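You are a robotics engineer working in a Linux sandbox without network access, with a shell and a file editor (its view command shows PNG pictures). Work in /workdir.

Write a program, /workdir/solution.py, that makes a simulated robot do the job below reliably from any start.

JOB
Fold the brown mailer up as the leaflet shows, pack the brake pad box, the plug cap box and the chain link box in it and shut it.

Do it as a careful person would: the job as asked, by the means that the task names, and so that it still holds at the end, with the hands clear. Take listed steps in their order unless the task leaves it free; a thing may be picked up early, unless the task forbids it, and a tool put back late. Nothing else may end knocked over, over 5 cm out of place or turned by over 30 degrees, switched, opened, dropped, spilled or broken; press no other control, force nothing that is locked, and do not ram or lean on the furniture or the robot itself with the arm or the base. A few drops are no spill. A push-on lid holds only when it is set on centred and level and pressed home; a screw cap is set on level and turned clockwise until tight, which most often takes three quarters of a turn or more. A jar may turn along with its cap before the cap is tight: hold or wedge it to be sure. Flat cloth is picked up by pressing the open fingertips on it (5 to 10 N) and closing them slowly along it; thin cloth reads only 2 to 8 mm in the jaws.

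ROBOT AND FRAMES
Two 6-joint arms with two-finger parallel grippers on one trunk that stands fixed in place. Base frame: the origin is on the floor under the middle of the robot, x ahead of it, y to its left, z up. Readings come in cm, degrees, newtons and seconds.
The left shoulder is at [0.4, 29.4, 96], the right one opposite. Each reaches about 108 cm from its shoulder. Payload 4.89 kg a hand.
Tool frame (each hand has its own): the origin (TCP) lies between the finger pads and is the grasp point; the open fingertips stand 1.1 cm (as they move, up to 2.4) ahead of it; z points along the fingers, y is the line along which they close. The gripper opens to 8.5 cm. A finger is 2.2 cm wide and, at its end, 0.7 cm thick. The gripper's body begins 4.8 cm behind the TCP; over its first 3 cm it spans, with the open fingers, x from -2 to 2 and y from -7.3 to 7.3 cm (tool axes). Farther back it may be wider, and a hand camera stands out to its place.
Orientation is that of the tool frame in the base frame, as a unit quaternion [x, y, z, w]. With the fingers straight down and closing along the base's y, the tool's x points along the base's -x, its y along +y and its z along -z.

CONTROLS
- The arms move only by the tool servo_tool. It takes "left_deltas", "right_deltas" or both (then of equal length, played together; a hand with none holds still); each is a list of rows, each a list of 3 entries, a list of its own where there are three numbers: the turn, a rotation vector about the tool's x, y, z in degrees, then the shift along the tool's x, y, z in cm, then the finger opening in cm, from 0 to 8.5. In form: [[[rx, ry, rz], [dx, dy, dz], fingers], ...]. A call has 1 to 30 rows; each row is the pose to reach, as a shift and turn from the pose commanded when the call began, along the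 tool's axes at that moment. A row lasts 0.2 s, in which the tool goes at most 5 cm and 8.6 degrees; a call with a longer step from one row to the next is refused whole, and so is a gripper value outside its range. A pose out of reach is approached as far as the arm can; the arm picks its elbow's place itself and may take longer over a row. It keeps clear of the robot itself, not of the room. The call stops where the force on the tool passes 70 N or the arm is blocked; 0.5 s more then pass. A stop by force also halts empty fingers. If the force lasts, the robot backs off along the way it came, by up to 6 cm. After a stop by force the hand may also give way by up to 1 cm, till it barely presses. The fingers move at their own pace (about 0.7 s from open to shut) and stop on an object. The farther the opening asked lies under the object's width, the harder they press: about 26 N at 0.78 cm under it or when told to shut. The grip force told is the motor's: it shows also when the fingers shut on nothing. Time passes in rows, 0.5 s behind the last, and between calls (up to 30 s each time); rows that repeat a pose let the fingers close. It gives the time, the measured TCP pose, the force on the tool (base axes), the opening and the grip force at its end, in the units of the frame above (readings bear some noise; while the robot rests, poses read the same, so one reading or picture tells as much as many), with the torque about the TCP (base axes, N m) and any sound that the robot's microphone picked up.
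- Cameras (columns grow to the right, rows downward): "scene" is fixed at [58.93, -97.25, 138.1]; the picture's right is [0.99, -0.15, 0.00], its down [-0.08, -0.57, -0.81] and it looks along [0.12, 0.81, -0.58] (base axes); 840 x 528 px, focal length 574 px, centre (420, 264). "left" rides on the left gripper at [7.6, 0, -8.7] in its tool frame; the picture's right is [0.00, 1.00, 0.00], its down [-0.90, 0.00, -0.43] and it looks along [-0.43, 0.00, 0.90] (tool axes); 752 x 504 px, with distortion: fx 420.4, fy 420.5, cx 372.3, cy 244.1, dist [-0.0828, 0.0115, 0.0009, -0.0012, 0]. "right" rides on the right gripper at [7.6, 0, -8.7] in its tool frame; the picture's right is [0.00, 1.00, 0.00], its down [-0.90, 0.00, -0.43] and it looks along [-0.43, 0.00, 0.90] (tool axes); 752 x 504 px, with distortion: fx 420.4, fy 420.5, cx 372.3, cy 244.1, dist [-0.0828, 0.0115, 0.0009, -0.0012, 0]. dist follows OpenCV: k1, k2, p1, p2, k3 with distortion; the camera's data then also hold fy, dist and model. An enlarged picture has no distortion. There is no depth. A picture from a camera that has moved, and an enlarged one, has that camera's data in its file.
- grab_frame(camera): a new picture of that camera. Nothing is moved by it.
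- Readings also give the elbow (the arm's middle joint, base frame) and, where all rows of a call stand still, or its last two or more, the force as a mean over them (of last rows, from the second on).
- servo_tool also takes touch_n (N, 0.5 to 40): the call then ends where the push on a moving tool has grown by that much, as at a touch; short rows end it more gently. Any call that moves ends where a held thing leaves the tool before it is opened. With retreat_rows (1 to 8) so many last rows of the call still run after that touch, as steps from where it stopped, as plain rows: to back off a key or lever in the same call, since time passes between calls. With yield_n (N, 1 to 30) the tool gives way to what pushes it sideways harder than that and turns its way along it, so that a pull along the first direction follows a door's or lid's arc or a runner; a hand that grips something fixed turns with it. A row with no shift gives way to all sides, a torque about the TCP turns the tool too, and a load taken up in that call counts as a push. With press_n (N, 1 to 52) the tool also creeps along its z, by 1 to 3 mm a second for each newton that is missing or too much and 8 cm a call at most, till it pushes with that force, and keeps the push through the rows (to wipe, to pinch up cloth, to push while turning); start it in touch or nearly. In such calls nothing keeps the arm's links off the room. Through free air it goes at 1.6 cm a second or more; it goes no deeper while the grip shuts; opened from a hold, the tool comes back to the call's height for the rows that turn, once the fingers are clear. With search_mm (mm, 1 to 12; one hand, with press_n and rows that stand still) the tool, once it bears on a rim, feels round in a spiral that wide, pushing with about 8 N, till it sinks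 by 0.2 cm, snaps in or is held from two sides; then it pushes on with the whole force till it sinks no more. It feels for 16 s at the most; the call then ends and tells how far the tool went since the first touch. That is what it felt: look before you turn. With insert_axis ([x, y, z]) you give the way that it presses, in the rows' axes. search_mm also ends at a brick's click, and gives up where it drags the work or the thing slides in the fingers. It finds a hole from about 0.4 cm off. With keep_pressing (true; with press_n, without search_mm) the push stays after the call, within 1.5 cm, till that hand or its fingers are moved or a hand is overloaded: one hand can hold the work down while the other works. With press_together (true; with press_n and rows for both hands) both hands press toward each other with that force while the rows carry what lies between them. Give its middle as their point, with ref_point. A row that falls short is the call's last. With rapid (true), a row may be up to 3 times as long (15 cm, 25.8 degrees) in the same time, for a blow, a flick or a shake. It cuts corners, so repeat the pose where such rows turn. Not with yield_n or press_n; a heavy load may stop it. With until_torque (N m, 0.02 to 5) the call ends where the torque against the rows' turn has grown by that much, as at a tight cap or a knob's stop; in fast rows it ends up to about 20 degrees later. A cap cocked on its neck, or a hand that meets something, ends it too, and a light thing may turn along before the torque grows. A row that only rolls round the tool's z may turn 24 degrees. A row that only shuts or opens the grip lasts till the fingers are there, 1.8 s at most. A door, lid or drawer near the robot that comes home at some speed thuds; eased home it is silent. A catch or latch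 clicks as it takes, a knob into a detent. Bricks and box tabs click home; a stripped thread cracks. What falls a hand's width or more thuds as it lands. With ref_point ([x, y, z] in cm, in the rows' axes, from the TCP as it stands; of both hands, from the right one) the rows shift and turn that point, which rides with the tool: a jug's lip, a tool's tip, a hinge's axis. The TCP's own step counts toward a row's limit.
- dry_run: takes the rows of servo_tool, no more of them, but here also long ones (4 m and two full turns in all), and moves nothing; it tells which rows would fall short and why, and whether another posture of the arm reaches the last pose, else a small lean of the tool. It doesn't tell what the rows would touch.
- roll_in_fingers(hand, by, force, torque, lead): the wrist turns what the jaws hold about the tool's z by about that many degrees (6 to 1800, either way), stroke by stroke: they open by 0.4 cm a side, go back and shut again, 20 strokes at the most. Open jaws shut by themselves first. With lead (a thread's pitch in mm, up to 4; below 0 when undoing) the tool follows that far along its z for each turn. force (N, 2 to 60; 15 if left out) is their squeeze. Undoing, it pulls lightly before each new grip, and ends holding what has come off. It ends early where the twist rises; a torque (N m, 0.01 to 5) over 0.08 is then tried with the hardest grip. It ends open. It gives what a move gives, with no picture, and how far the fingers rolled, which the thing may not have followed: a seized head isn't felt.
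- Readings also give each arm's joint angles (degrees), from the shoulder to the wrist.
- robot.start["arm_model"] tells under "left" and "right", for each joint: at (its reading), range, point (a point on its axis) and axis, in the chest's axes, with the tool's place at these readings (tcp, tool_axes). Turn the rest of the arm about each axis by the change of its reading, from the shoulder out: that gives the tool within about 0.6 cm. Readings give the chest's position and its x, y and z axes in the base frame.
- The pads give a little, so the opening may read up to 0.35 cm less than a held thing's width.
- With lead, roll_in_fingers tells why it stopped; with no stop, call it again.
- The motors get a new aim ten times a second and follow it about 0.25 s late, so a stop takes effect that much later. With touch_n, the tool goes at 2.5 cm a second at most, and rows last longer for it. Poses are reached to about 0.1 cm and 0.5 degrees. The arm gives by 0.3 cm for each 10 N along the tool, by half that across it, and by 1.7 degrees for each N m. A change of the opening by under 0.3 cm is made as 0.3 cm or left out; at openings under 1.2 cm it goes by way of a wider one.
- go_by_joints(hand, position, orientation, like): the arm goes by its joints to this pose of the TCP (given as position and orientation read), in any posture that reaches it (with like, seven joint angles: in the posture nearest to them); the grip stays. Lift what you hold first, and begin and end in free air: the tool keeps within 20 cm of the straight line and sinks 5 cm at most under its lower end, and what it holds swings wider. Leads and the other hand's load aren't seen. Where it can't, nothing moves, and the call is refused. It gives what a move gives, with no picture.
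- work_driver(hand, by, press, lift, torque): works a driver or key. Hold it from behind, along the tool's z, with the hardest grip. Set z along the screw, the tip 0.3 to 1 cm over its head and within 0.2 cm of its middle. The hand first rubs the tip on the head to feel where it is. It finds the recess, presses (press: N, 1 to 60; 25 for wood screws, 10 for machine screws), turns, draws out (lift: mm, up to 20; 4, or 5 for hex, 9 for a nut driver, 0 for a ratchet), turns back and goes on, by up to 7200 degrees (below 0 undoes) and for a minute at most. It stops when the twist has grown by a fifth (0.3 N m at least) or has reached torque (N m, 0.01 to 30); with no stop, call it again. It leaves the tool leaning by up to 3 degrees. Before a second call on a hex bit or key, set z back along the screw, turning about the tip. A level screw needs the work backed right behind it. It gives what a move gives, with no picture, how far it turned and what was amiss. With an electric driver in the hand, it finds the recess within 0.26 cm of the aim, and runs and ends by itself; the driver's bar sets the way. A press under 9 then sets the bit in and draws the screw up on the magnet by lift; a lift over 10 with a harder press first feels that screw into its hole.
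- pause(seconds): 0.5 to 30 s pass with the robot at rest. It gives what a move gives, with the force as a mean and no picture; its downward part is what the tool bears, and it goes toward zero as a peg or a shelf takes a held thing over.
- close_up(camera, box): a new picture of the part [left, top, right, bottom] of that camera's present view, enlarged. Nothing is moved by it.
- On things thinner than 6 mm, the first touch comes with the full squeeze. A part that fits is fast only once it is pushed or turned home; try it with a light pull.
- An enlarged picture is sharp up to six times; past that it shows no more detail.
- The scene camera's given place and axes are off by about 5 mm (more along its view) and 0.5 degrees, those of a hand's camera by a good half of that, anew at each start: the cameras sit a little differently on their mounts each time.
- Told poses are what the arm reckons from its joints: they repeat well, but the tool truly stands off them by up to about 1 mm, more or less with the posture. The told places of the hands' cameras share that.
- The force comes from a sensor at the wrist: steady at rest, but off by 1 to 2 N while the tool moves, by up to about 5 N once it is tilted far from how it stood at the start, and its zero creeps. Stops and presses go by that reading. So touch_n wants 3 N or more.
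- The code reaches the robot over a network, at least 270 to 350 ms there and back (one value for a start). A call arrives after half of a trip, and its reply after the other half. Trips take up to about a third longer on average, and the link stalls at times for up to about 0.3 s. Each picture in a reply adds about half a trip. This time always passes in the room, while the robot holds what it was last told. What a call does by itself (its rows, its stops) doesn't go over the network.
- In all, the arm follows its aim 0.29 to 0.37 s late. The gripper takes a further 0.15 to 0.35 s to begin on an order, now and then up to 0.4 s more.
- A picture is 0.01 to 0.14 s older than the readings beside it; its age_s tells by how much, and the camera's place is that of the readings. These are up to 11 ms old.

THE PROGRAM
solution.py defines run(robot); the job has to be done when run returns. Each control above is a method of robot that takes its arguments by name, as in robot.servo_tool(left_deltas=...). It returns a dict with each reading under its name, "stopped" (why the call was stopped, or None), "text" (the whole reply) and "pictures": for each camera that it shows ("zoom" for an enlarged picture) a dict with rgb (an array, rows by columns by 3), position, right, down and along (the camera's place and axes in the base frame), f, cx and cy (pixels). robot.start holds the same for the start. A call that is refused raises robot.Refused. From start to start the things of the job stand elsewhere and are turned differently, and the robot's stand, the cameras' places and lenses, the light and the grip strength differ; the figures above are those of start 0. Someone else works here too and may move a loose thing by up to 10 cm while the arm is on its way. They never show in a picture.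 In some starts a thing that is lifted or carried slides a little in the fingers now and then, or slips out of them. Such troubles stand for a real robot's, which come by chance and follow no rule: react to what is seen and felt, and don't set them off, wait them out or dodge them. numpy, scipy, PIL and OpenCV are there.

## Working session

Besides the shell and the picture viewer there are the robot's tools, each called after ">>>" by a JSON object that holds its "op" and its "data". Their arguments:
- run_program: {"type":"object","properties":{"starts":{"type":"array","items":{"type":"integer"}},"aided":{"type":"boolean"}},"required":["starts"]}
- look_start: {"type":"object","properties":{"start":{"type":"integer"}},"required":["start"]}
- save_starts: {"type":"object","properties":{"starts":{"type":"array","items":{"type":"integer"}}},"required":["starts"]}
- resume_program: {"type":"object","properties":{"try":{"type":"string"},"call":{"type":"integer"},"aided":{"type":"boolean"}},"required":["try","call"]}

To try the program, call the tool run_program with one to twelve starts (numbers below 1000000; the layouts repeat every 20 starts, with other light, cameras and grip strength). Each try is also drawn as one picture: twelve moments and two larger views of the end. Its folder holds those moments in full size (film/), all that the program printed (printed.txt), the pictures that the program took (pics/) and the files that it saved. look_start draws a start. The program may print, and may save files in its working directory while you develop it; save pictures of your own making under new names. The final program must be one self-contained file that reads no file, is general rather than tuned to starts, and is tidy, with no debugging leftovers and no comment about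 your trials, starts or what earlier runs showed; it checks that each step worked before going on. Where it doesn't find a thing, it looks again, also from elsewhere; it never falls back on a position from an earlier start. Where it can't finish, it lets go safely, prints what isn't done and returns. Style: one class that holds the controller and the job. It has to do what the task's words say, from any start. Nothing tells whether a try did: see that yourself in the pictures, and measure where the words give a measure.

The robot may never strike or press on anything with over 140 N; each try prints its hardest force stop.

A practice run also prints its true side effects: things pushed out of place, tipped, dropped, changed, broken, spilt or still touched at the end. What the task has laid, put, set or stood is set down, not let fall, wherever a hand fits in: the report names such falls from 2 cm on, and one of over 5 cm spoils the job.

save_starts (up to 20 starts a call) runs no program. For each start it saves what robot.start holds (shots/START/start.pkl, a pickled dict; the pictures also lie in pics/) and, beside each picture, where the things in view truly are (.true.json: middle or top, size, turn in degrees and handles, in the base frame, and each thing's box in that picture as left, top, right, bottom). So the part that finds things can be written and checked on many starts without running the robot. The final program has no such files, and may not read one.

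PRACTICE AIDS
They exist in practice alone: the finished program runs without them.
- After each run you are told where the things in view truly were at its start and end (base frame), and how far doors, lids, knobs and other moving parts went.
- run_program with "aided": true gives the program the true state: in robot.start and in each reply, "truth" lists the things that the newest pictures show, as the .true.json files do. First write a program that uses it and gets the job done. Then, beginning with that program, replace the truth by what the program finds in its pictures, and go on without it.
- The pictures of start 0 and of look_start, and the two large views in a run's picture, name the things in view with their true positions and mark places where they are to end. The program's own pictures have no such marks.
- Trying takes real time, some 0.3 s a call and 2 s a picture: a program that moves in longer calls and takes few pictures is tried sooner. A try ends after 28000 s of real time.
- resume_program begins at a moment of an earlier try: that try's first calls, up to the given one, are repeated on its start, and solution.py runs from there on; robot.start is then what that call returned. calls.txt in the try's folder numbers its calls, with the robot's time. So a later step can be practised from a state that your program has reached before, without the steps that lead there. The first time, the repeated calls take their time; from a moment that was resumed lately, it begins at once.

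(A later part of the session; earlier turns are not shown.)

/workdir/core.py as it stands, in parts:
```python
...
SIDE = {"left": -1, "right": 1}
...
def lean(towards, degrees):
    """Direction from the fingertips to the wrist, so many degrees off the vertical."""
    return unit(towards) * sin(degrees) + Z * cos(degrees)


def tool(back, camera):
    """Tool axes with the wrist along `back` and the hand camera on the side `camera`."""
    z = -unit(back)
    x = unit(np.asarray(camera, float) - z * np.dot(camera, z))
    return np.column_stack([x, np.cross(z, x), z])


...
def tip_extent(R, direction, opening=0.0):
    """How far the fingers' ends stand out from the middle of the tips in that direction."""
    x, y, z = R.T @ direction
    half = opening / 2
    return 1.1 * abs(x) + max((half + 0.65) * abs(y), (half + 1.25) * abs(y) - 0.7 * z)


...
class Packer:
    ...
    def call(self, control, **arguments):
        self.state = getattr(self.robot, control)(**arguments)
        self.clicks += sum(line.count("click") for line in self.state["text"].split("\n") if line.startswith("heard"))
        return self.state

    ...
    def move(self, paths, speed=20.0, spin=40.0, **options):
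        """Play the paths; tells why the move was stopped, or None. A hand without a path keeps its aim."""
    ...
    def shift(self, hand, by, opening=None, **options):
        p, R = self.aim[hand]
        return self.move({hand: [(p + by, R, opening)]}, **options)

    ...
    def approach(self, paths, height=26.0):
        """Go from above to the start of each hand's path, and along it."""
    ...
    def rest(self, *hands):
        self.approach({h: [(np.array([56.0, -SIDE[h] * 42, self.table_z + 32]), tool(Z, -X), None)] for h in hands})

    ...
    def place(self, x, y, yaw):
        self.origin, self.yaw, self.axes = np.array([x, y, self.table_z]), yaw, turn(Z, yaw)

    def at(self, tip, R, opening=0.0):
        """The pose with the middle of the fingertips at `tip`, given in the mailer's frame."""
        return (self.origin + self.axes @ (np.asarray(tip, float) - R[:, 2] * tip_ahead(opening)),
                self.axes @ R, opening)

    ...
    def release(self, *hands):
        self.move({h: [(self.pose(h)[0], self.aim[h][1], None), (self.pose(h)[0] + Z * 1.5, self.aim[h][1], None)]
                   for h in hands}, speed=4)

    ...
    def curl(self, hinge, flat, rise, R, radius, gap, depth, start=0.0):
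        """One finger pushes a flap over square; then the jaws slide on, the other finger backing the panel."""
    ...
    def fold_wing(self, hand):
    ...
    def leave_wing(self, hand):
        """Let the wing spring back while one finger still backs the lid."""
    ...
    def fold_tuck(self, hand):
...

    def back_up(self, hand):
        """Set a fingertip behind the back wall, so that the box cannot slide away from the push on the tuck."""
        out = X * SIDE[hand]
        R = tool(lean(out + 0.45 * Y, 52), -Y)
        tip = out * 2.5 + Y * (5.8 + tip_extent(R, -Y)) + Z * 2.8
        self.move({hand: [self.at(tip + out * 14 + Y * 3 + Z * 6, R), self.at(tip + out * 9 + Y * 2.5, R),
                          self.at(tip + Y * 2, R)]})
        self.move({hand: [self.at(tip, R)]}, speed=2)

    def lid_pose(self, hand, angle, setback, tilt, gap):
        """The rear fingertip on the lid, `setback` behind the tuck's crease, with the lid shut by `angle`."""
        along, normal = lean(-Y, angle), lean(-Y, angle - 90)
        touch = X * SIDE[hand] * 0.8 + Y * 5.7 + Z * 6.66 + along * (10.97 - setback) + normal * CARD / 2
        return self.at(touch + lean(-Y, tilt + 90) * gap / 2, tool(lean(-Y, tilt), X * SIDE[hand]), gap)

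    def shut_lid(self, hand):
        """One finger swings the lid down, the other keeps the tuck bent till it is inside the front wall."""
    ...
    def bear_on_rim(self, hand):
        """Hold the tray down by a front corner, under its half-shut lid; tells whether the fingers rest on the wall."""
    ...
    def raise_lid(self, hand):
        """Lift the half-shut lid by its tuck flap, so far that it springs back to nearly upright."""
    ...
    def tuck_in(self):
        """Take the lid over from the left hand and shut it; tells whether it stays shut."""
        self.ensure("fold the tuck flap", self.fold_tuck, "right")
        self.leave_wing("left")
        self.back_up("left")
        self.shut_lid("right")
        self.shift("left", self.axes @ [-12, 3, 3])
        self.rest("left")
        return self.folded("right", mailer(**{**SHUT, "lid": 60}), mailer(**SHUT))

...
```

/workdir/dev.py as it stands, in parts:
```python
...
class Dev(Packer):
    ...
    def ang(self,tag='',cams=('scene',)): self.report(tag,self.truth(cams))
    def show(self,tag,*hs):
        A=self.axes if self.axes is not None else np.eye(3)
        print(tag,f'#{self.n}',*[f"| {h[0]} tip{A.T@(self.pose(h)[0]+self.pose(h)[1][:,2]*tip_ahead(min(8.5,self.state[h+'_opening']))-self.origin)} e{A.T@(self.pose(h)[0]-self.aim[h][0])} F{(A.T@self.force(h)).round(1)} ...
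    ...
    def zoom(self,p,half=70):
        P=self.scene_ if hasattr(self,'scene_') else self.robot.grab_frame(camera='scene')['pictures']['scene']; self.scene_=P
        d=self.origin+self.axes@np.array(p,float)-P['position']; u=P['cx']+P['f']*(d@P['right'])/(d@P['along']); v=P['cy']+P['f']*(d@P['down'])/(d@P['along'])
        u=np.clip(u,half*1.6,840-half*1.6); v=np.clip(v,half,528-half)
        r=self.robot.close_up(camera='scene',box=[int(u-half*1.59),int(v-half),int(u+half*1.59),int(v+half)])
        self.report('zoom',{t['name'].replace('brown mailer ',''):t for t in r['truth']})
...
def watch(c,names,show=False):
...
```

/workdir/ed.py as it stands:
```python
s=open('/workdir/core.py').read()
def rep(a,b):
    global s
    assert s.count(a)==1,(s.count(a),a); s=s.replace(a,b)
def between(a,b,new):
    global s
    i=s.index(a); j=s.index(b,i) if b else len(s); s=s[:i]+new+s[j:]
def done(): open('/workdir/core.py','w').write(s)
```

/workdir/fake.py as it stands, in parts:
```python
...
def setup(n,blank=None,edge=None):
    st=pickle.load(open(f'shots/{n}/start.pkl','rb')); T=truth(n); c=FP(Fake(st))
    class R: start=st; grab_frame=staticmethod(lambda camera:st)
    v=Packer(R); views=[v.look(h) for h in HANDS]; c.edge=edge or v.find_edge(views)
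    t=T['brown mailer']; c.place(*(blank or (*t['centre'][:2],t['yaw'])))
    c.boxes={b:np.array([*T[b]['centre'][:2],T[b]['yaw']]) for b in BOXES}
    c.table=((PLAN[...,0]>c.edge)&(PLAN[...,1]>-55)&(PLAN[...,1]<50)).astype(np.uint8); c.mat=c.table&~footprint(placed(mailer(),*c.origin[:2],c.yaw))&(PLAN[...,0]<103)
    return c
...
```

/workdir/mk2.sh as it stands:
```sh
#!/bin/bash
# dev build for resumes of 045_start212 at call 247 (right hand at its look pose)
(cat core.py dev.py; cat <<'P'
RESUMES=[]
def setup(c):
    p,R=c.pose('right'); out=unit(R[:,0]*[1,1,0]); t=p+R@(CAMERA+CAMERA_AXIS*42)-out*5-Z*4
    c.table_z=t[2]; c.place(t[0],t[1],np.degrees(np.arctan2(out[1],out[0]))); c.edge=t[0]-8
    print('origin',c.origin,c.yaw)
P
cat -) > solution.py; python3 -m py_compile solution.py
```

View /workdir/start0/pics/000_scene.png

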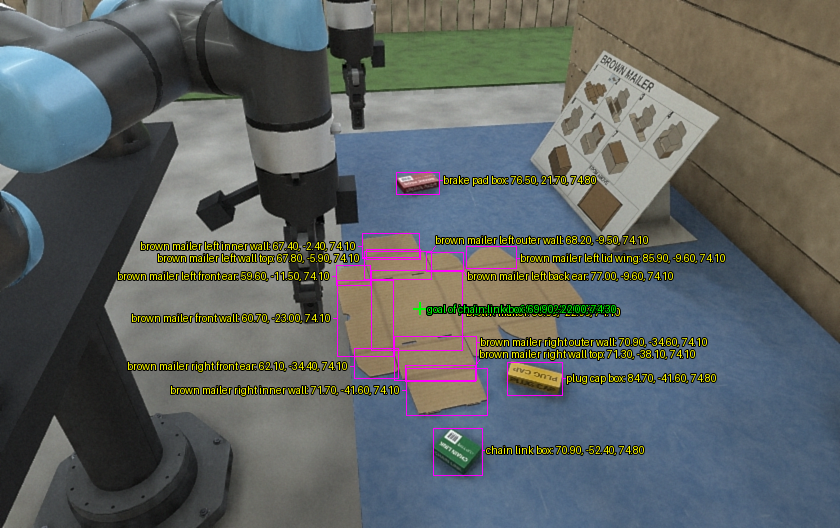

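```bash
cd /workdir && ./mk2.sh <<'E'
def go(c):
    setup(c)
    c.bear_on_rim('right'); c.raise_lid('left'); c.fold_wing('left'); c.release('right'); c.shift('right',c.axes@X*12)
    c.fold_tuck('right'); c.ang('tuck'); c.leave_wing('left'); c.ang('left')
    out=-X; R=tool(lean(0.1*out-Y,48),-Y)
    def P(x,y): return c.at(out*x+Y*y+Z*11.3,R)
    c.move({'left':[P(17,-3),P(4.5,-3)]})
    c.move({'left':[P(4.5,2.2)]},speed=8)
    for x in (5.4,5.7,6.0,6.3,6.6,6.9,7.2,7.6):
        c.move({'left':[P(x,2.2)]},speed=5); c.ang(str(x))
        c.move({'left':[P(4.5,2.2)]},speed=5); c.ang('   back')
    c.move({'left':[P(4.5,-3),P(17,-3)]})
    c.back_up('left'); c.ang('backup')
    c.shut_lid('right'); c.ang('shut')
    c.shift("left", c.axes @ [-12, 3, 3]); c.rest('left'); c.zoom([0,0,5],70)
E
```

```text
(no output)
```

>>> {"op": "resume_program", "data": {"try": "045_start212", "call": 247, "aided": true}}

```text
start 212: the program ran to its end; ended at 852 s after 66 calls; force stops 0; side effects: parts mailer lid is still touched; picture: runs/052_start212/film.png
truly, at the start (base frame, cm): brown mailer middle [75.5, 3.9, 74.1], turned -70.0 degrees; brake pad box middle [71.3, 46.9, 74.8], turned 102.0 degrees; brown mailer inside top [75.9, 4.0, 74.3], turned -70.0 degrees; plug cap box middle [77.9, -25.6, 74.8], turned 86.0 degrees; chain link box middle [70.6, -17.8, 74.8], turned -137.0 degrees; brown mailer right front ear middle [71.1, -9.9, 74.1], turned to -0.0 degrees (shut 90.0, open 0.0); brown mailer left inner wall middle [68.9, 22.5, 74.1], turned to 0.0 degrees (shut 90.0, open 0.0); brown mailer left wall top middle [70.1, 19.1, 74.1], turned to 0.0 degrees (shut 90.0, open 0.0); brown mailer right inner wall middle [82.1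, -14.7, 74.1], turned to 0.0 degrees (shut 90.0, open 0.0); brown mailer left outer wall middle [71.3, 15.8, 74.1], turned to -0.0 degrees (shut 90.0, open 0.0); brown mailer right wall top middle [81.0, -11.4, 74.1], turned to 0.0 degrees (shut 90.0, open 0.0); brown mailer left front ear middle [63.4, 11.8, 74.1], turned to -0.0 degrees (shut 90.0, open 0.0); brown mailer right outer wall middle [79.8, -8.0, 74.1], turned to -0.0 degrees (shut 90.0, open 0.0); brown mailer front wall middle [67.2, 0.9, 74.1], turned to 0.0 degrees (shut 90.0, open 0.0); brown mailer left back ear middle [79.9, 17.7, 74.1], turned to 0.0 degrees (shut 90.0, open 0.0); brown mailer right back ear middle [87.6, -4.0, 74.1], turned to 0.0 degrees (shut 90.0, open 0.0)
truly, at the end (base frame, cm): brown mailer middle [72.0, -6.7, 74.1], turned -104.0 degrees; brake pad box middle [72.5, -4.1, 75.1], turned 167.0 degrees; plug cap box middle [71.0, -9.4, 75.1], turned -19.0 degrees; chain link box middle [72.1, -4.4, 76.8], turned 167.0 degrees; brown mailer tuck flap middle [65.1, -5.0, 84.1], turned to 50.3 degrees (shut 90.0, open 0.0); brown mailer lid middle [72.5, -6.8, 83.0], turned to 63.6 degrees (shut 90.0, open 0.0); brown mailer left lid wing middle [73.5, 1.4, 80.8], turned to 89.0 degrees (shut 90.0, open 0.0); brown mailer left wall top middle [74.1, 2.1, 80.7], turned to 80.0 degrees (shut 90.0, open 0.0); brown mailer front wall middle [66.5, -5.3, 77.4], turned to 90.7 degrees (shut 90.0, open 0.0); brown mailer left inner wall middle [74.0, 1.7, 77.6], turned to 99.2 degrees (shut 90.0, open 0.0); brown mailer left outer wall middle [74.2, 2.4, 77.4], turned to 89.7 degrees (shut 90.0, open 0.0); brown mailer right lid wing middle [69.6, -14.3, 80.8], turned to 95.9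 degrees (shut 90.0, open 0.0); brown mailer right wall top middle [69.8, -15.5, 80.6], turned to 90.8 degrees (shut 90.0, open 0.0); brown mailer back wall middle [77.4, -8.0, 77.4], turned to 91.2 degrees (shut 90.0, open 0.0); brown mailer right outer wall middle [69.7, -15.8, 77.4], turned to 89.6 degrees (shut 90.0, open 0.0)
truly, parts that move: brown mailer right front ear turns from 90 (shut) to 0 (open) degrees: -0 at the start, -0 to -0 on the way, -0 at the end; brown mailer left inner wall turns from 90 (shut) to 0 (open) degrees: 0 at the start, 0 to 99.3 on the way, 99.2 at the end; brown mailer left wall top turns from 90 (shut) to 0 (open) degrees: 0 at the start, 0 to 80 on the way, 80 at the end; brown mailer right inner wall turns from 90 (shut) to 0 (open) degrees: 0 at the start, 0 to 97.6 on the way, 88.6 at the end; brown mailer left outer wall turns from 90 (shut) to 0 (open) degrees: -0 at the start, -0 to 90.4 on the way, 89.7 at the end; brown mailer right wall top turns from 90 (shut) to 0 (open) degrees: 0 at the start, 0 to 91.7 on the way, 90.8 at the end; brown mailer left front ear turns from 90 (shut) to 0 (open) degrees: -0 at the start, -0 to -0 on the way, -0 at the end; brown mailer right outer wall turns from 90 (shut) to 0 (open) degrees: -0 at the start, -0 to 89.9 on the way, 89.6 at the end
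```

```bash
cd /workdir && cat runs/052*/log.txt | cut -c1-200
```

```text
origin [71.07 -0.07 73.82] -90.11459652377224
  [tuck] #18 B=89 F=90 lI=99 lW=172 lO=90 lT=80 Lid=5 rI=88 rW=97 rO=90 rT=91 Tuck=112 pose [ 71.7   -0.2  -89.69] tilt 0 off [0.13 0.63] 0.4
  [left] #22 B=89 F=90 lI=99 lW=103 lO=90 lT=80 Lid=12 rI=88 rW=97 rO=90 rT=91 Tuck=104 pose [ 72.9  -0.2 -85.7] tilt 0 off [0.12 1.83] 4.4
  [5.4] #26 B=89 F=90 lI=99 lW=99 lO=90 lT=80 Lid=14 rI=88 rW=97 rO=90 rT=91 Tuck=100 pose [ 73.5   -0.1  -88.77] tilt 0 off [0.02 2.43] 1.3
  [   back] #28 B=89 F=90 lI=99 lW=99 lO=90 lT=80 Lid=15 rI=88 rW=97 rO=90 rT=91 Tuck=100 pose [ 73.5   -0.1  -88.77] tilt 0 off [0.02 2.43] 1.3
  [5.7] #30 B=89 F=90 lI=99 lW=96 lO=90 lT=80 Lid=15 rI=88 rW=97 rO=90 rT=91 Tuck=99 pose [ 73.6   -0.1  -88.77] tilt 0 off [0.02 2.53] 1.3
  [   back] #32 B=89 F=90 lI=99 lW=96 lO=90 lT=80 Lid=16 rI=88 rW=97 rO=90 rT=91 Tuck=98 pose [ 73.7   -0.1  -89.08] tilt 0 off [0.02 2.63] 1.0
  [6.0] #34 B=89 F=90 lI=99 lW=93 lO=90 lT=80 Lid=16 rI=88 rW=97 rO=90 rT=91 Tuck=98 pose [ 73.7   -0.1  -89.38] tilt 0 off [0.02 2.63] 0.7
  [   back] #36 B=89 F=90 lI=99 lW=93 lO=90 lT=80 Lid=16 rI=88 rW=97 rO=90 rT=91 Tuck=98 pose [ 73.8   -0.1  -89.39] tilt 0 off [0.02 2.73] 0.7
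  [6.3] #38 B=89 F=90 lI=99 lW=90 lO=90 lT=80 Lid=16 rI=88 rW=97 rO=90 rT=91 Tuck=97 pose [ 73.8   -0.1  -89.38] tilt 0 off [0.02 2.73] 0.7
  [   back] #40 B=89 F=90 lI=99 lW=90 lO=90 lT=80 Lid=16 rI=88 rW=97 rO=90 rT=91 Tuck=97 pose [ 73.8   -0.1  -89.38] tilt 0 off [0.02 2.73] 0.7
  [6.6] #42 B=89 F=90 lI=99 lW=87 lO=90 lT=80 Lid=16 rI=88 rW=97 rO=90 rT=91 Tuck=97 pose [ 73.8   -0.1  -89.38] tilt 0 off [0.02 2.73] 0.7
  [   back] #44 B=89 F=90 lI=99 lW=87 lO=90 lT=80 Lid=16 rI=88 rW=97 rO=90 rT=91 Tuck=97 pose [ 73.8   -0.1  -89.38] tilt 0 off [0.02 2.73] 0.7
  [6.9] #46 B=89 F=90 lI=99 lW=84 lO=90 lT=80 Lid=16 rI=88 rW=97 rO=90 rT=91 Tuck=97 pose [ 73.8   -0.1  -89.38] tilt 0 off [0.02 2.73] 0.7
  [   back] #48 B=89 F=90 lI=99 lW=84 lO=90 lT=80 Lid=16 rI=88 rW=97 rO=90 rT=91 Tuck=97 pose [ 73.8   -0.1  -89.38] tilt 0 off [0.02 2.73] 0.7
  [7.2] #50 B=89 F=90 lI=99 lW=80 lO=90 lT=80 Lid=16 rI=88 rW=97 rO=90 rT=91 Tuck=97 pose [ 73.8   -0.1  -89.38] tilt 0 off [0.02 2.73] 0.7
  [   back] #52 B=89 F=90 lI=99 lW=84 lO=90 lT=80 Lid=16 rI=88 rW=97 rO=90 rT=91 Tuck=97 pose [ 73.8   -0.1  -89.69] tilt 0 off [0.02 2.73] 0.4
  [7.6] #54 B=89 F=90 lI=99 lW=76 lO=90 lT=80 Lid=16 rI=88 rW=97 rO=90 rT=91 Tuck=97 pose [ 73.8   -0.1  -89.69] tilt 0 off [0.02 2.73] 0.4
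  [   back] #56 B=89 F=90 lI=99 lW=84 lO=90 lT=80 Lid=16 rI=88 rW=97 rO=90 rT=91 Tuck=97 pose [ 73.8   -0.1  -89.69] tilt 0 off [0.02 2.73] 0.4
  [backup] #60 B=89 F=90 lI=99 lW=85 lO=90 lT=80 Lid=19 rI=88 rW=96 rO=90 rT=91 Tuck=102 pose [  71.9    -5.6  -107.08] tilt 0 off [5.53 0.85] -17.0
  [shut] #63 B=91 F=91 lI=99 lW=89 lO=90 lT=80 Lid=64 rI=89 rW=96 rT=91 Tuck=50 pose [  71.9   -6.7 -104. ] tilt 0 off [6.63 0.85] -13.9
  [zoom] #66 B=91 F=91 lI=99 lW=89 lO=90 lT=80 Lid=64 rI=89 rW=96 rT=91 Tuck=50 pose [  72.    -6.7 -104. ] tilt 0 off [6.63 0.95] -13.9
```

```bash
cd /workdir && python3 - <<'E'
from ed import *
between('    def back_up(self, hand):','    def lid_pose(', '''    def square_wing(self, hand):
        """Nudge the wing outward, since a long pinch leaves it bent past square."""
        out = X * SIDE[hand]
        R = tool(lean(0.1 * out - Y, 48), -Y)
        *way_in, nudge = [self.at(out * x + Y * y + Z * 11.3, R) for x, y in ((17, -3), (4.5, -3), (4.5, 2.2), (5.9, 2.2))]
        self.move({hand: way_in})
        self.move({hand: [nudge] * 3 + way_in[-1:]}, speed=5)
        self.move({hand: way_in[-2::-1]})

    def back_up(self, hand):
        """Set a fingertip behind the back wall against the push on the tuck; it brings back a tray that has slid."""
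        out = X * SIDE[hand]
        R = tool(lean(out + 0.45 * Y, 52), -Y)
        tip = out * 1.5 + Y * (5.8 + tip_extent(R, -Y)) + Z * 2.8
        self.move({hand: [self.at(tip + out * 15 + Y * 4.5 + Z * 6, R), self.at(tip + out * 11 + Y * 4.5, R),
                          self.at(tip + Y * 4.5, R)]})
        self.move({hand: [self.at(tip, R)]}, speed=3)

''')
rep('''        self.leave_wing("left")
        self.back_up("left")''','''        self.leave_wing("left")
        self.square_wing("left")
        self.back_up("left")''')
done()
E
./mk2.sh <<'E'
def go(c):
    setup(c)
    watch(c,'bear_on_rim fold_wing fold_tuck leave_wing square_wing back_up shut_lid')
    c.bear_on_rim('right'); c.raise_lid('left'); c.fold_wing('left'); c.release('right'); c.shift('right',c.axes@X*12)
    c.place(c.origin[0]-0.3,c.origin[1],c.yaw)
    c.fold_tuck('right'); c.leave_wing('left'); c.square_wing('left'); c.back_up('left'); c.show('bu'); c.zoom([0,0,8],80)
    c.shut_lid('right')
    c.shift("left", c.axes @ [-12, 3, 3]); c.rest('left'); c.zoom([0,0,5],70)
E
```

```text
(no output)
```

>>> {"op": "resume_program", "data": {"try": "045_start212", "call": 247, "aided": true}}

```text
start 212: the program ran to its end; ended at 824 s after 38 calls; force stops 0; side effects: parts mailer flap is still touched; picture: runs/053_start212/film.png
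truly, at the start (base frame, cm): brown mailer middle [75.5, 3.9, 74.1], turned -70.0 degrees; brake pad box middle [71.3, 46.9, 74.8], turned 102.0 degrees; brown mailer inside top [75.9, 4.0, 74.3], turned -70.0 degrees; plug cap box middle [77.9, -25.6, 74.8], turned 86.0 degrees; chain link box middle [70.6, -17.8, 74.8], turned -137.0 degrees; brown mailer right front ear middle [71.1, -9.9, 74.1], turned to -0.0 degrees (shut 90.0, open 0.0); brown mailer left inner wall middle [68.9, 22.5, 74.1], turned to 0.0 degrees (shut 90.0, open 0.0); brown mailer left wall top middle [70.1, 19.1, 74.1], turned to 0.0 degrees (shut 90.0, open 0.0); brown mailer right inner wall middle [82.1, -14.7, 74.1], turned to 0.0 degrees (shut 90.0, open 0.0); brown mailer left outer wall middle [71.3, 15.8, 74.1], turned to -0.0 degrees (shut 90.0, open 0.0); brown mailer right wall top middle [81.0, -11.4, 74.1], turned to 0.0 degrees (shut 90.0, open 0.0); brown mailer left front ear middle [63.4, 11.8, 74.1], turned to -0.0 degrees (shut 90.0, open 0.0); brown mailer right outer wall middle [79.8, -8.0, 74.1], turned to -0.0 degrees (shut 90.0, open 0.0); brown mailer front wall middle [67.2, 0.9, 74.1], turned to 0.0 degrees (shut 90.0, open 0.0); brown mailer left back ear middle [79.9, 17.7, 74.1], turned to 0.0 degrees (shut 90.0, open 0.0); brown mailer right back ear middle [87.6, -4.0, 74.1], turned to 0.0 degrees (shut 90.0, open 0.0)
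truly, at the end (base frame, cm): brown mailer middle [72.7, -7.6, 74.1], turned -117.0 degrees; brake pad box middle [74.0, -4.9, 75.1], turned 153.0 degrees; plug cap box middle [71.6, -10.1, 75.1], turned -32.0 degrees; chain link box middle [73.6, -5.1, 76.8], turned 154.0 degrees; brown mailer tuck flap middle [66.7, -4.6, 84.9], turned to 53.6 degrees (shut 90.0, open 0.0); brown mailer lid middle [73.3, -8.0, 83.4], turned to 59.2 degrees (shut 90.0, open 0.0); brown mailer front wall middle [67.7, -5.1, 77.4], turned to 90.7 degrees (shut 90.0, open 0.0); brown mailer left lid wing middle [75.7, -0.6, 81.3], turned to 102.6 degrees (shut 90.0, open 0.0); brown mailer left wall top middle [76.7, 0.4, 80.7], turned to 80.2 degrees (shut 90.0, open 0.0); brown mailer left inner wall middle [76.6, 0.1, 77.6], turned to 99.1 degrees (shut 90.0, open 0.0); brown mailer left outer wall middle [76.9, 0.7, 77.4], turned to 89.7 degrees (shut 90.0, open 0.0); brown mailer right lid wing middle [68.7, -14.5, 81.3], turned to 95.9 degrees (shut 90.0, open 0.0); brown mailer right wall top middle [68.6, -15.7, 80.7], turned to 90.0 degrees (shut 90.0, open 0.0); brown mailer back wall middle [77.6, -10.1, 77.4], turned to 91.1 degrees (shut 90.0, open 0.0); brown mailer right outer wall middle [68.4, -16.0, 77.4], turned to 89.6 degrees (shut 90.0, open 0.0)
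truly, parts that move: brown mailer right front ear turns from 90 (shut) to 0 (open) degrees: -0 at the start, -0 to -0 on the way, -0 at the end; brown mailer left inner wall turns from 90 (shut) to 0 (open) degrees: 0 at the start, 0 to 99.3 on the way, 99.1 at the end; brown mailer left wall top turns from 90 (shut) to 0 (open) degrees: 0 at the start, 0 to 80.2 on the way, 80.2 at the end; brown mailer right inner wall turns from 90 (shut) to 0 (open) degrees: 0 at the start, 0 to 97.6 on the way, 89.3 at the end; brown mailer left outer wall turns from 90 (shut) to 0 (open) degrees: -0 at the start, -0 to 90.4 on the way, 89.7 at the end; brown mailer right wall top turns from 90 (shut) to 0 (open) degrees: 0 at the start, 0 to 91.3 on the way, 90 at the end; brown mailer left front ear turns from 90 (shut) to 0 (open) degrees: -0 at the start, -0 to -0 on the way, -0 at the end; brown mailer right outer wall turns from 90 (shut) to 0 (open) degrees: -0 at the start, -0 to 90.2 on the way, 89.6 at the end
```

```bash
cd /workdir && cat runs/053*/log.txt | cut -c1-200
```

```text
origin [71.07 -0.07 73.82] -90.11459652377224
  [bear_on_rim right] #7 B=91 F=90 lI=99 lW=103 lO=90 lT=80 Lid=51 rI=93 rW=103 rO=90 rT=86 Tuck=47 pose [ 71.    -0.2  -88.46] tilt 0 off [ 0.13 -0.07] 1.7
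  [fold_wing left] #14 F=90 lI=99 lW=172 lO=90 lT=80 rI=89 rW=97 rO=90 rT=91 Tuck=39 pose [ 71.1   -0.2  -88.46] tilt 0 off [0.13 0.03] 1.7
  [fold_tuck right] #20 B=89 F=90 lI=99 lW=172 lO=90 lT=80 Lid=16 rI=89 rW=97 rO=90 rT=90 Tuck=97 pose [ 71.3   -0.2  -88.46] tilt 7 off [0.13 0.53] 1.7
  [leave_wing left] #24 B=89 F=90 lI=99 lW=103 lO=90 lT=80 Lid=27 rI=89 rW=97 rO=90 rT=90 Tuck=81 pose [ 74.4    0.1  -79.17] tilt 0 off [-0.18  3.63] 10.9
  [square_wing left] #28 B=90 F=90 lI=99 lW=103 lO=90 lT=80 Lid=31 rI=89 rW=97 rO=90 rT=90 Tuck=66 pose [ 76.5   -0.1  -90.92] tilt 0 off [0.02 5.73] -0.8
  [back_up left] #31 B=90 F=90 lI=99 lW=103 lO=90 lT=80 Lid=32 rI=89 rW=96 rO=90 rT=90 Tuck=66 pose [  72.5    -7.1  -117.11] tilt 0 off [7.02 1.75] -27.0
bu #31 | l tip[-1.46  6.95  2.81] e[0.04 0.1  0.01] F[-1.2  1.9  0.4] g0.0 | r tip[ 0.8   4.1  15.95] e[ 0.    0.03 -0.02] F[ 0.9 -1.4  2.2] g3.81
  [zoom] #32 B=90 F=90 lI=99 lW=103 lO=90 lT=80 Lid=32 rI=89 rW=96 rO=90 rT=90 Tuck=66 pose [  72.5    -7.1  -117.11] tilt 0 off [7.02 1.75] -27.0
  [shut_lid right] #35 B=91 F=91 lI=99 lW=103 lO=90 lT=80 Lid=60 rI=89 rW=96 rO=90 rT=90 Tuck=48 pose [  72.7   -7.6 -116.7] tilt 0 off [7.52 1.95] -26.6
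  [zoom] #38 B=91 F=91 lI=99 lW=103 lO=90 lT=80 Lid=59 rI=89 rW=96 rO=90 rT=90 Tuck=54 pose [  72.7   -7.6 -116.7] tilt 0 off [7.52 1.95] -26.6
```

```bash
cd /workdir && ./mk2.sh <<'E'
def go(c):
    setup(c)
    watch(c,'bear_on_rim fold_wing fold_tuck leave_wing square_wing back_up shut_lid')
    c.bear_on_rim('right'); c.raise_lid('left'); c.fold_wing('left'); c.release('right'); c.shift('right',c.axes@X*12)
    c.ang('released'); c.show('rel')
    c.place(c.origin[0]-0.3,c.origin[1],c.yaw)
    hand='right'
    hinge = X * SIDE[hand] * 0.8 + Y * 5.8 + Z * 17.63
    path = c.curl(hinge, Z, -Y, tool(Z, X * SIDE[hand]), 4.3, 3.9, 1.65, start=-12)
    p, R, g = path[0]
    c.approach({hand: [(p + c.axes @ X * SIDE[hand] * 14, R, g), path[0]]}, height=20)
    c.ang('start')
    for a,b in ((0,9),(9,13),(13,14),(14,15),(15,16)):
        c.move({hand:path[a:b]},speed=5); c.show(f'{b}'); c.zoom([0,2,11],60)
    c.call('pause',seconds=3); c.ang('pause')
E
```

```text
(no output)
```

>>> {"op": "resume_program", "data": {"try": "045_start212", "call": 247, "aided": true}}

```text
start 212: the program ran to its end; ended at 792 s after 32 calls; force stops 0; side effects: parts mailer lid is still touched; parts mailer flap is still touched; parts mailer left dust is still touched; picture: runs/054_start212/film.png
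truly, at the start (base frame, cm): brown mailer middle [75.5, 3.9, 74.1], turned -70.0 degrees; brake pad box middle [71.3, 46.9, 74.8], turned 102.0 degrees; brown mailer inside top [75.9, 4.0, 74.3], turned -70.0 degrees; plug cap box middle [77.9, -25.6, 74.8], turned 86.0 degrees; chain link box middle [70.6, -17.8, 74.8], turned -137.0 degrees; brown mailer right front ear middle [71.1, -9.9, 74.1], turned to -0.0 degrees (shut 90.0, open 0.0); brown mailer left inner wall middle [68.9, 22.5, 74.1], turned to 0.0 degrees (shut 90.0, open 0.0); brown mailer left wall top middle [70.1, 19.1, 74.1], turned to 0.0 degrees (shut 90.0, open 0.0); brown mailer right inner wall middle [82.1, -14.7, 74.1], turned to 0.0 degrees (shut 90.0, open 0.0); brown mailer left outer wall middle [71.3, 15.8, 74.1], turned to -0.0 degrees (shut 90.0, open 0.0); brown mailer right wall top middle [81.0, -11.4, 74.1], turned to 0.0 degrees (shut 90.0, open 0.0); brown mailer left front ear middle [63.4, 11.8, 74.1], turned to -0.0 degrees (shut 90.0, open 0.0); brown mailer right outer wall middle [79.8, -8.0, 74.1], turned to -0.0 degrees (shut 90.0, open 0.0); brown mailer front wall middle [67.2, 0.9, 74.1], turned to 0.0 degrees (shut 90.0, open 0.0); brown mailer left back ear middle [79.9, 17.7, 74.1], turned to 0.0 degrees (shut 90.0, open 0.0); brown mailer right back ear middle [87.6, -4.0, 74.1], turned to 0.0 degrees (shut 90.0, open 0.0)
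truly, at the end (base frame, cm): brown mailer middle [71.5, 0.0, 74.6], turned -89.0 degrees; brake pad box middle [71.7, 2.6, 75.6], turned -179.0 degrees; plug cap box middle [71.7, -3.2, 75.6], turned 1.0 degrees; chain link box middle [71.5, 2.0, 77.3], turned -179.0 degrees; brown mailer left lid wing middle [76.6, 5.9, 86.0], turned to 172.0 degrees (shut 90.0, open 0.0); brown mailer tuck flap middle [73.4, 0.0, 90.6], turned to 97.9 degrees (shut 90.0, open 0.0); brown mailer lid middle [77.0, 0.1, 86.0], turned to 14.3 degrees (shut 90.0, open 0.0); brown mailer left wall top middle [71.9, 9.0, 81.2], turned to 80.0 degrees (shut 90.0, open 0.0); brown mailer right lid wing middle [74.8, -7.9, 85.7], turned to 96.8 degrees (shut 90.0, open 0.0); brown mailer left inner wall middle [71.6, 8.6, 78.1], turned to 99.3 degrees (shut 90.0, open 0.0); brown mailer left outer wall middle [71.6, 9.3, 77.9], turned to 89.7 degrees (shut 90.0, open 0.0); brown mailer back wall middle [77.4, 0.1, 77.4], turned to 89.1 degrees (shut 90.0, open 0.0); brown mailer left front ear middle [68.5, 8.9, 78.0], turned to 89.5 degrees (shut 90.0, open 0.0); brown mailer right wall top middle [72.2, -9.1, 81.1], turned to 91.2 degrees (shut 90.0, open 0.0); brown mailer front wall middle [66.2, -0.1, 78.3], turned to 90.3 degrees (shut 90.0, open 0.0); brown mailer right inner wall middle [71.9, -8.7, 77.9], turned to 88.2 degrees (shut 90.0, open 0.0)
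truly, parts that move: brown mailer right front ear turns from 90 (shut) to 0 (open) degrees: -0 at the start, -0 to -0 on the way, -0 at the end; brown mailer left inner wall turns from 90 (shut) to 0 (open) degrees: 0 at the start, 0 to 99.3 on the way, 99.3 at the end; brown mailer left wall top turns from 90 (shut) to 0 (open) degrees: 0 at the start, 0 to 80 on the way, 80 at the end; brown mailer right inner wall turns from 90 (shut) to 0 (open) degrees: 0 at the start, 0 to 97.6 on the way, 88.2 at the end; brown mailer left outer wall turns from 90 (shut) to 0 (open) degrees: -0 at the start, -0 to 89.7 on the way, 89.7 at the end; brown mailer right wall top turns from 90 (shut) to 0 (open) degrees: 0 at the start, 0 to 91.2 on the way, 91.2 at the end; brown mailer left front ear turns from 90 (shut) to 0 (open) degrees: -0 at the start, -0 to 89.5 on the way, 89.5 at the end; brown mailer right outer wall turns from 90 (shut) to 0 (open) degrees: -0 at the start, -0 to 89.9 on the way, 89.6 at the end
```

```bash
cd /workdir && cat runs/054*/log.txt | cut -c1-200; cat sheet.py; python3 sheet.py - zoom
```

```text
origin [71.07 -0.07 73.82] -90.11459652377224
  [bear_on_rim right] #7 B=91 F=90 lI=99 lW=103 lO=90 lT=80 Lid=51 rI=93 rW=104 rO=90 rT=86 Tuck=47 pose [ 71.1   -0.2  -88.46] tilt 0 off [0.13 0.03] 1.7
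  [fold_wing left] #14 F=90 lI=99 lW=172 lO=90 lT=80 rI=88 rW=97 rO=90 rT=91 Tuck=39 pose [ 71.2   -0.2  -88.47] tilt 0 off [0.13 0.13] 1.6
  [released] #17 B=89 lI=99 lW=172 lO=90 lT=80 rI=88 rW=97 rO=90 rT=91 Tuck=39 pose [ 71.3   -0.1  -88.16] tilt 0 off [0.03 0.23] 2.0
rel #17 | l tip[-5.35  5.81 12.1 ] e[-0.17  0.07 -0.1 ] F[-0.3 -1.3  1. ] g0.76 | r tip[19.65 -4.33  9.1 ] e[ 0.03  0.   -0.02] F[ 0.7 -3.3  1.5] g0.0
  [start] #20 B=89 F=90 lI=99 lW=172 lO=90 lT=80 rI=88 rW=97 rO=90 rT=91 Tuck=39 pose [ 71.4   -0.1  -88.15] tilt 0 off [0.03 0.63] 2.0
9 #21 | l tip[-5.4   6.09 12.09] e[-0.21  0.05 -0.11] F[ 0.4 -2.   0.5] g0.76 | r tip[ 0.81  5.18 20.41] e[-0.    0.07  0.02] F[1.  0.1 1. ] g3.89
  [zoom] #22 B=89 F=90 lBE=90 lI=99 lW=172 lO=90 lT=80 rI=88 rW=97 rT=91 Tuck=60 pose [ 71.4  -0.1 -88. ] tilt 0 off [0.03 0.63] 2.1
13 #23 | l tip[-5.4   6.07 12.09] e[-0.21  0.03 -0.11] F[ 0.  -3.2  0.5] g0.76 | r tip[ 0.82  4.25 18.35] e[0.01 0.11 0.13] F[0.4 1.  3.4] g3.89
  [zoom] #24 B=89 F=90 lBE=90 lI=99 lW=172 lO=90 lT=80 rI=88 rW=97 rT=91 Tuck=85 pose [ 71.4  -0.1 -88. ] tilt 0 off [0.03 0.63] 2.1
14 #25 | l tip[-5.39  6.02 12.08] e[-0.2  -0.01 -0.12] F[-0.6 -3.6  0.6] g0.76 | r tip[ 0.79  4.59 17.69] e[-0.01  0.14  0.73] F[ 1.4  1.1 14.9] g4.09
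  [zoom] #26 B=89 F=90 lI=99 lW=172 lO=90 lT=80 rI=88 rW=97 rO=90 rT=91 Tuck=94 pose [ 71.4   -0.1  -88.46] tilt 0 off [0.03 0.63] 1.7
15 #27 | l tip[-5.4   5.91 11.92] e[-0.2  -0.12 -0.25] F[-1.7 -8.5  1.1] g0.95 | r tip[ 0.82  4.47 16.99] e[0.03 0.37 0.99] F[ 1.9  6.7 18.2] g4.37
  [zoom] #28 B=89 F=90 lI=99 lW=172 lO=90 lT=80 Lid=14 rI=88 rW=97 rO=90 rT=91 Tuck=97 pose [ 71.5   -0.1  -88.47] tilt 5 off [0.03 0.73] 1.6
16 #29 | l tip[-5.4   5.9  11.93] e[-0.2  -0.12 -0.25] F[-1.9 -8.2  1.1] g0.95 | r tip[ 0.83  4.47 16.97] e[0.04 0.37 0.92] F[ 2.2  6.9 17.1] g4.37
  [zoom] #30 B=89 F=90 lI=99 lW=172 lO=90 lT=80 Lid=14 rI=88 rW=97 rO=90 rT=91 Tuck=98 pose [ 71.5   -0.1  -88.47] tilt 5 off [0.03 0.73] 1.6
  [pause] #32 B=89 F=90 lI=99 lW=172 lO=90 lT=80 Lid=14 rI=88 rW=97 rO=90 rT=91 Tuck=98 pose [ 71.5    0.   -88.77] tilt 5 off [-0.07  0.73] 1.3
import sys,glob,cv2,numpy as np,os
run=sorted(glob.glob('runs/*'))[-1] if sys.argv[1]=='-' else sorted(glob.glob('runs/'+sys.argv[1]+'*'))[-1]
pat=sys.argv[2] if len(sys.argv)>2 else 'zoom'
fs=[f for f in sorted(glob.glob(run+'/pics/*.png')) if any(p in os.path.basename(f) for p in pat.split(','))]
if len(sys.argv)>3: fs=eval('fs['+sys.argv[3]+']')
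n=len(fs); cols=1 if n==1 else 2 if n<=4 else 3 if n<=9 else 4
w={1:840,2:640,3:500,4:400}[cols]; h=int(w*0.64)
ims=[]
for f in fs:
    im=cv2.resize(cv2.imread(f),(w,h),interpolation=cv2.INTER_AREA)
    im=(255*(im/255.)**0.7).astype(np.uint8)
    cv2.putText(im,os.path.basename(f)[:-4],(3,14),0,0.45,(0,255,255),1); ims.append(im)
while len(ims)%cols: ims.append(ims[0]*0)
cv2.imwrite('tmp/s.png',np.vstack([np.hstack(ims[i:i+cols]) for i in range(0,len(ims),cols)])); print(run,n)
runs/054_start212 5
```

View /workdir/tmp/s.png

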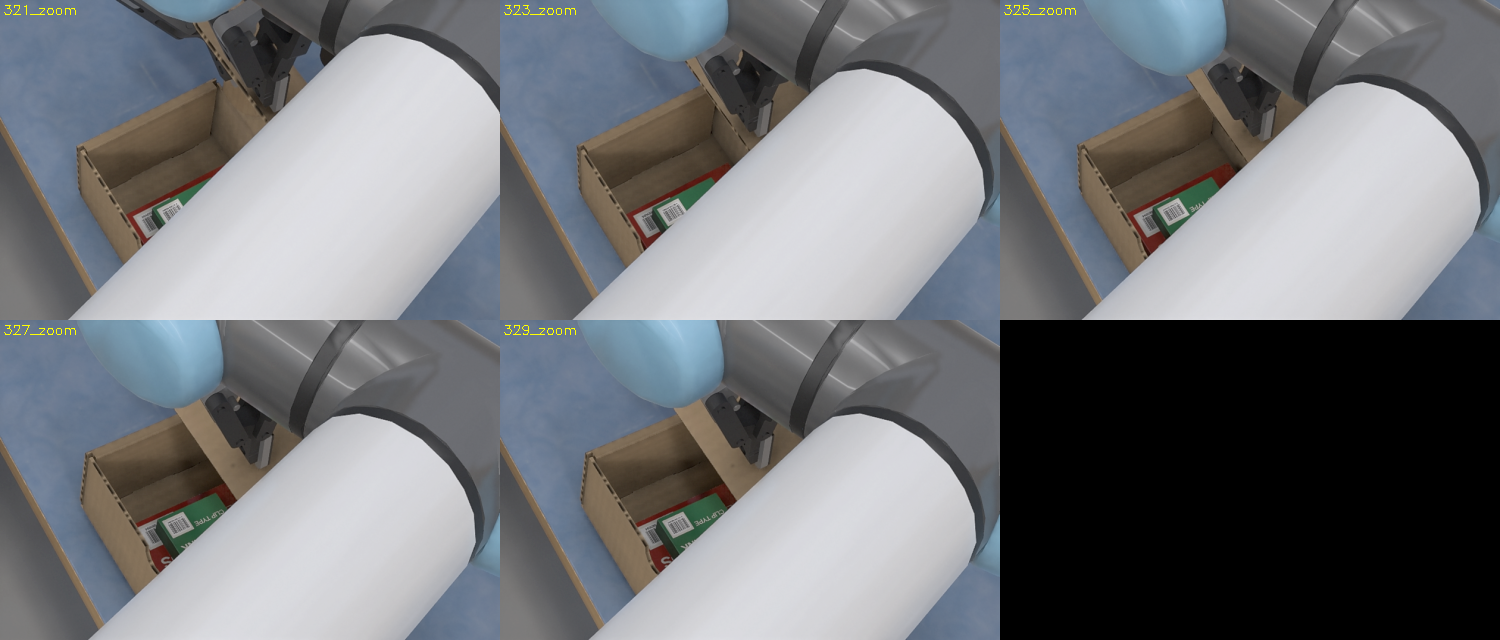

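```bash
cd /workdir && sed -n 225,250p runs/045_start212/calls.txt | cut -c1-220; ls runs/045_start212/pics | tail -8; cat runs/045_start212/pics/$(ls runs/045_start212/pics | grep json | tail -1) | head -c 600
```

```text
225 642.0 s servo_tool
226 643.6 s servo_tool
227 648.6 s servo_tool
228 653.4 s servo_tool
229 658.3 s servo_tool
230 665.3 s servo_tool
231 666.7 s servo_tool
232 668.0 s servo_tool
233 675.0 s servo_tool
234 676.3 s servo_tool
235 681.6 s servo_tool
236 688.6 s servo_tool
237 689.9 s servo_tool
238 692.2 s servo_tool
239 696.6 s servo_tool
240 698.6 s servo_tool
241 703.3 s servo_tool
242 706.3 s servo_tool
243 708.3 s servo_tool
244 710.1 s servo_tool
245 714.4 s servo_tool
246 717.8 s servo_tool
247 718.2 s grab_frame
248 720.0 s servo_tool
249 722.4 s servo_tool
250 724.3 s servo_tool
260_left.json
260_left.png
261_right.json
261_right.png
264_right.json
264_right.png
295_right.json
295_right.png
{"position": [71.14, -34.8, 107.14], "right": [-1.0, 0.0012, 0.0044], "down": [0.004, 0.7015, 0.7126], "along": [-0.0022, 0.7126, -0.7015], "f": 420.4, "cx": 372.3, "cy": 244.1, "fy": 420.5, "dist": [-0.0828, 0.0115, 0.0009, -0.0012, 0], "model": "radial", "age_s": 0.033}
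```

```bash
cd /workdir && for f in $(ls runs/0[34]*/trace.txt); do echo -n "$(dirname $f | cut -c6-) "; grep ' fold_tuck ' $f | tail -1 | cut -d' ' -f3- ; done | tail -60
```

```text
032_start9 |r F[0.8 2.6 6.5] e g4.08
033_start11 033_start18 033_start19 033_start4 034_start4 035_start102 035_start104 035_start105 035_start107 035_start110 035_start118 |r F[1.1 3.8 6.7] e g3.92
036_start105 037_start105 038_start100 038_start101 038_start103 038_start106 038_start108 038_start122 038_start124 038_start125 038_start127 038_start130 039_start100 |r F[0.9 0.7 4.7] e g4.12
039_start101 |r F[0.7 2.7 6.5] e g4.08
039_start103 039_start122 039_start124 |r F[0.4 3.9 7. ] e g4.05
039_start125 |r F[1.6 1.9 5.7] e g4.01
039_start127 |r F[-0.1  1.2  7. ] e g4.03
039_start130 040_start122 041_start103 042_start122 043_start103 |r F[-0.4  1.5  5.8] e g4.09
043_start111 |r F[0.7 2.  5.7] e g4.05
043_start112 |r F[-1.3  4.8  7. ] e g4.03
043_start113 |r F[0.7 3.3 5. ] e g3.92
043_start114 |r F[-0.3  2.8  6.8] e g4.12
043_start115 |r F[0.1 3.  6.5] e g4.07
043_start116 |r F[-1.1  3.5  3.4] e g3.96
043_start117 |r F[-2.   1.5  5.9] e g4.08
043_start119 |r F[1.2 0.2 6.3] e g4.05
043_start129 |r F[-0.1  2.6  7.2] e g4.08
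043_start130 |r F[-1.6  2.8  6.8] e g3.96
043_start138 |r F[-0.6  1.1  4.1] e g4.05
046_start212 047_start212 048_start212 049_start212 |r F[1.4 0.1 4.8] e g3.92
```

```bash
cd /workdir && cat > mk3.sh <<'S'
#!/bin/bash
# dev build for resumes of 045_start212 at call 234 (right hand at the start of the tuck's curl)
(cat core.py dev.py; cat <<'P'
RESUMES=[]
def setup(c):
    c.table_z=73.82; c.place(71.07,-0.07,-90.1146); c.edge=63
    R=tool(lean(-X,60),Z); c.aim['left']=c.sent['left']; c.grip['left']=0.0; c.grip['right']=3.9
P
cat -) > solution.py; python3 -m py_compile solution.py
S
chmod +x mk3.sh; ./mk3.sh <<'E'
def go(c):
    setup(c)
    c.ang('start'); c.show('start')
    hand='right'
    hinge = X * SIDE[hand] * 0.8 + Y * 5.8 + Z * 17.63
    path = c.curl(hinge, Z, -Y, tool(Z, X * SIDE[hand]), 4.3, 3.9, 1.65, start=-12)
    c.move({hand:path},speed=5); c.show('curl'); c.ang('curl')
    c.leave_wing('left'); c.show('left'); c.ang('left')
    c.call('pause',seconds=5); c.ang('pause')
E
```

```text
(no output)
```

>>> {"op": "resume_program", "data": {"try": "045_start212", "call": 234, "aided": true}}

```text
start 212: the program ran to its end; ended at 700 s after 9 calls; force stops 0; side effects: parts mailer flap is still touched; picture: runs/055_start212/film.png
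truly, at the start (base frame, cm): brown mailer middle [75.5, 3.9, 74.1], turned -70.0 degrees; brake pad box middle [71.3, 46.9, 74.8], turned 102.0 degrees; brown mailer inside top [75.9, 4.0, 74.3], turned -70.0 degrees; plug cap box middle [77.9, -25.6, 74.8], turned 86.0 degrees; chain link box middle [70.6, -17.8, 74.8], turned -137.0 degrees; brown mailer right front ear middle [71.1, -9.9, 74.1], turned to -0.0 degrees (shut 90.0, open 0.0); brown mailer left inner wall middle [68.9, 22.5, 74.1], turned to 0.0 degrees (shut 90.0, open 0.0); brown mailer left wall top middle [70.1, 19.1, 74.1], turned to 0.0 degrees (shut 90.0, open 0.0); brown mailer right inner wall middle [82.1, -14.7, 74.1], turned to 0.0 degrees (shut 90.0, open 0.0); brown mailer left outer wall middle [71.3, 15.8, 74.1], turned to -0.0 degrees (shut 90.0, open 0.0); brown mailer right wall top middle [81.0, -11.4, 74.1], turned to 0.0 degrees (shut 90.0, open 0.0); brown mailer left front ear middle [63.4, 11.8, 74.1], turned to -0.0 degrees (shut 90.0, open 0.0); brown mailer right outer wall middle [79.8, -8.0, 74.1], turned to -0.0 degrees (shut 90.0, open 0.0); brown mailer front wall middle [67.2, 0.9, 74.1], turned to 0.0 degrees (shut 90.0, open 0.0); brown mailer left back ear middle [79.9, 17.7, 74.1], turned to 0.0 degrees (shut 90.0, open 0.0); brown mailer right back ear middle [87.6, -4.0, 74.1], turned to 0.0 degrees (shut 90.0, open 0.0)
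truly, at the end (base frame, cm): brown mailer middle [71.6, -0.1, 74.1], turned -91.0 degrees; brake pad box middle [71.7, 2.6, 75.1], turned 179.0 degrees; brown mailer inside top [72.0, -0.1, 74.3], turned -91.0 degrees; chain link box middle [71.3, 2.1, 76.8], turned 179.0 degrees; brown mailer tuck flap middle [73.4, -0.1, 92.2], turned to 73.1 degrees (shut 90.0, open 0.0); brown mailer lid middle [76.7, -0.1, 86.1], turned to 4.3 degrees (shut 90.0, open 0.0); brown mailer right lid wing middle [74.2, -8.0, 85.9], turned to 97.0 degrees (shut 90.0, open 0.0); brown mailer left lid wing middle [74.5, 7.5, 85.9], turned to 103.5 degrees (shut 90.0, open 0.0); brown mailer left wall top middle [71.7, 9.0, 80.7], turned to 80.0 degrees (shut 90.0, open 0.0); brown mailer left outer wall middle [71.7, 9.3, 77.4], turned to 89.7 degrees (shut 90.0, open 0.0); brown mailer left back ear middle [74.8, 8.9, 77.2], turned to 89.5 degrees (shut 90.0, open 0.0); brown mailer left inner wall middle [71.7, 8.6, 77.6], turned to 99.3 degrees (shut 90.0, open 0.0); brown mailer left front ear middle [68.5, 9.0, 77.3], turned to 89.5 degrees (shut 90.0, open 0.0); brown mailer right wall top middle [71.5, -9.1, 80.7], turned to 81.3 degrees (shut 90.0, open 0.0); brown mailer back wall middle [77.2, -0.1, 77.4], turned to 90.4 degrees (shut 90.0, open 0.0); brown mailer right inner wall middle [71.5, -8.7, 77.6], turned to 98.0 degrees (shut 90.0, open 0.0)
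truly, parts that move: brown mailer right front ear turns from 90 (shut) to 0 (open) degrees: -0 at the start, -61.7 to 168.7 on the way, 89.5 at the end; brown mailer left inner wall turns from 90 (shut) to 0 (open) degrees: 0 at the start, 0 to 110.1 on the way, 99.3 at the end; brown mailer left wall top turns from 90 (shut) to 0 (open) degrees: 0 at the start, -0.5 to 90 on the way, 80 at the end; brown mailer right inner wall turns from 90 (shut) to 0 (open) degrees: 0 at the start, 0 to 107.6 on the way, 98 at the end; brown mailer left outer wall turns from 90 (shut) to 0 (open) degrees: -0 at the start, -0 to 90.4 on the way, 89.7 at the end; brown mailer right wall top turns from 90 (shut) to 0 (open) degrees: 0 at the start, 0 to 99.4 on the way, 81.3 at the end; brown mailer left front ear turns from 90 (shut) to 0 (open) degrees: -0 at the start, -61.7 to 167.9 on the way, 89.5 at the end; brown mailer right outer wall turns from 90 (shut) to 0 (open) degrees: -0 at the start, -0 to 90.3 on the way, 89.6 at the end
```

```bash
cd /workdir && cat runs/055*/log.txt | cut -c1-200
```

```text
  [start] #1 B=90 F=90 lBE=90 lFE=90 lI=99 lW=172 lO=90 lT=80 rW=97 pose [ 71.3  -0.1 -89. ] tilt 0 off [0.03 0.23] 1.1
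start #1 | l tip[-5.33  5.62 12.38] e[0. 0. 0.] F[ 1.6 -0.6  0.8] g0.76 | r tip[ 0.77 10.09 21.8 ] e[0. 0. 0.] F[ 0.9 -0.7  0.4] g3.89
curl #2 | l tip[-5.36  5.64 12.33] e[-0.04  0.02 -0.05] F[ 0.  -2.1  0.9] g0.84 | r tip[ 0.76  4.09 16.31] e[-0.04  0.02  0.26] F[-1.2  0.4  5.2] g4.4
  [curl] #3 B=90 lBE=90 lFE=90 lI=99 lW=172 lO=90 lT=80 Lid=2 rW=97 rT=81 Tuck=82 pose [ 71.6  -0.1 -91. ] tilt 0 off [0.03 0.53] -0.9
left #6 | l tip[-16.26   2.58  12.17] e[-0.06  0.03 -0.04] F[ 1.2 -1.   1.1] g7.31 | r tip[ 0.74  4.06 16.33] e[-0.05 -0.02  0.26] F[ 0.9 -1.1  5.5] g4.51
  [left] #7 B=90 lBE=90 lFE=90 lI=99 lW=104 lO=90 lT=80 Lid=4 rW=97 rT=81 Tuck=73 pose [ 71.6  -0.1 -91. ] tilt 0 off [0.03 0.53] -0.9
  [pause] #9 B=90 lBE=90 lFE=90 lI=99 lW=104 lO=90 lT=80 Lid=4 rW=97 rT=81 Tuck=73 pose [ 71.6  -0.1 -91. ] tilt 0 off [0.03 0.53] -0.9
```

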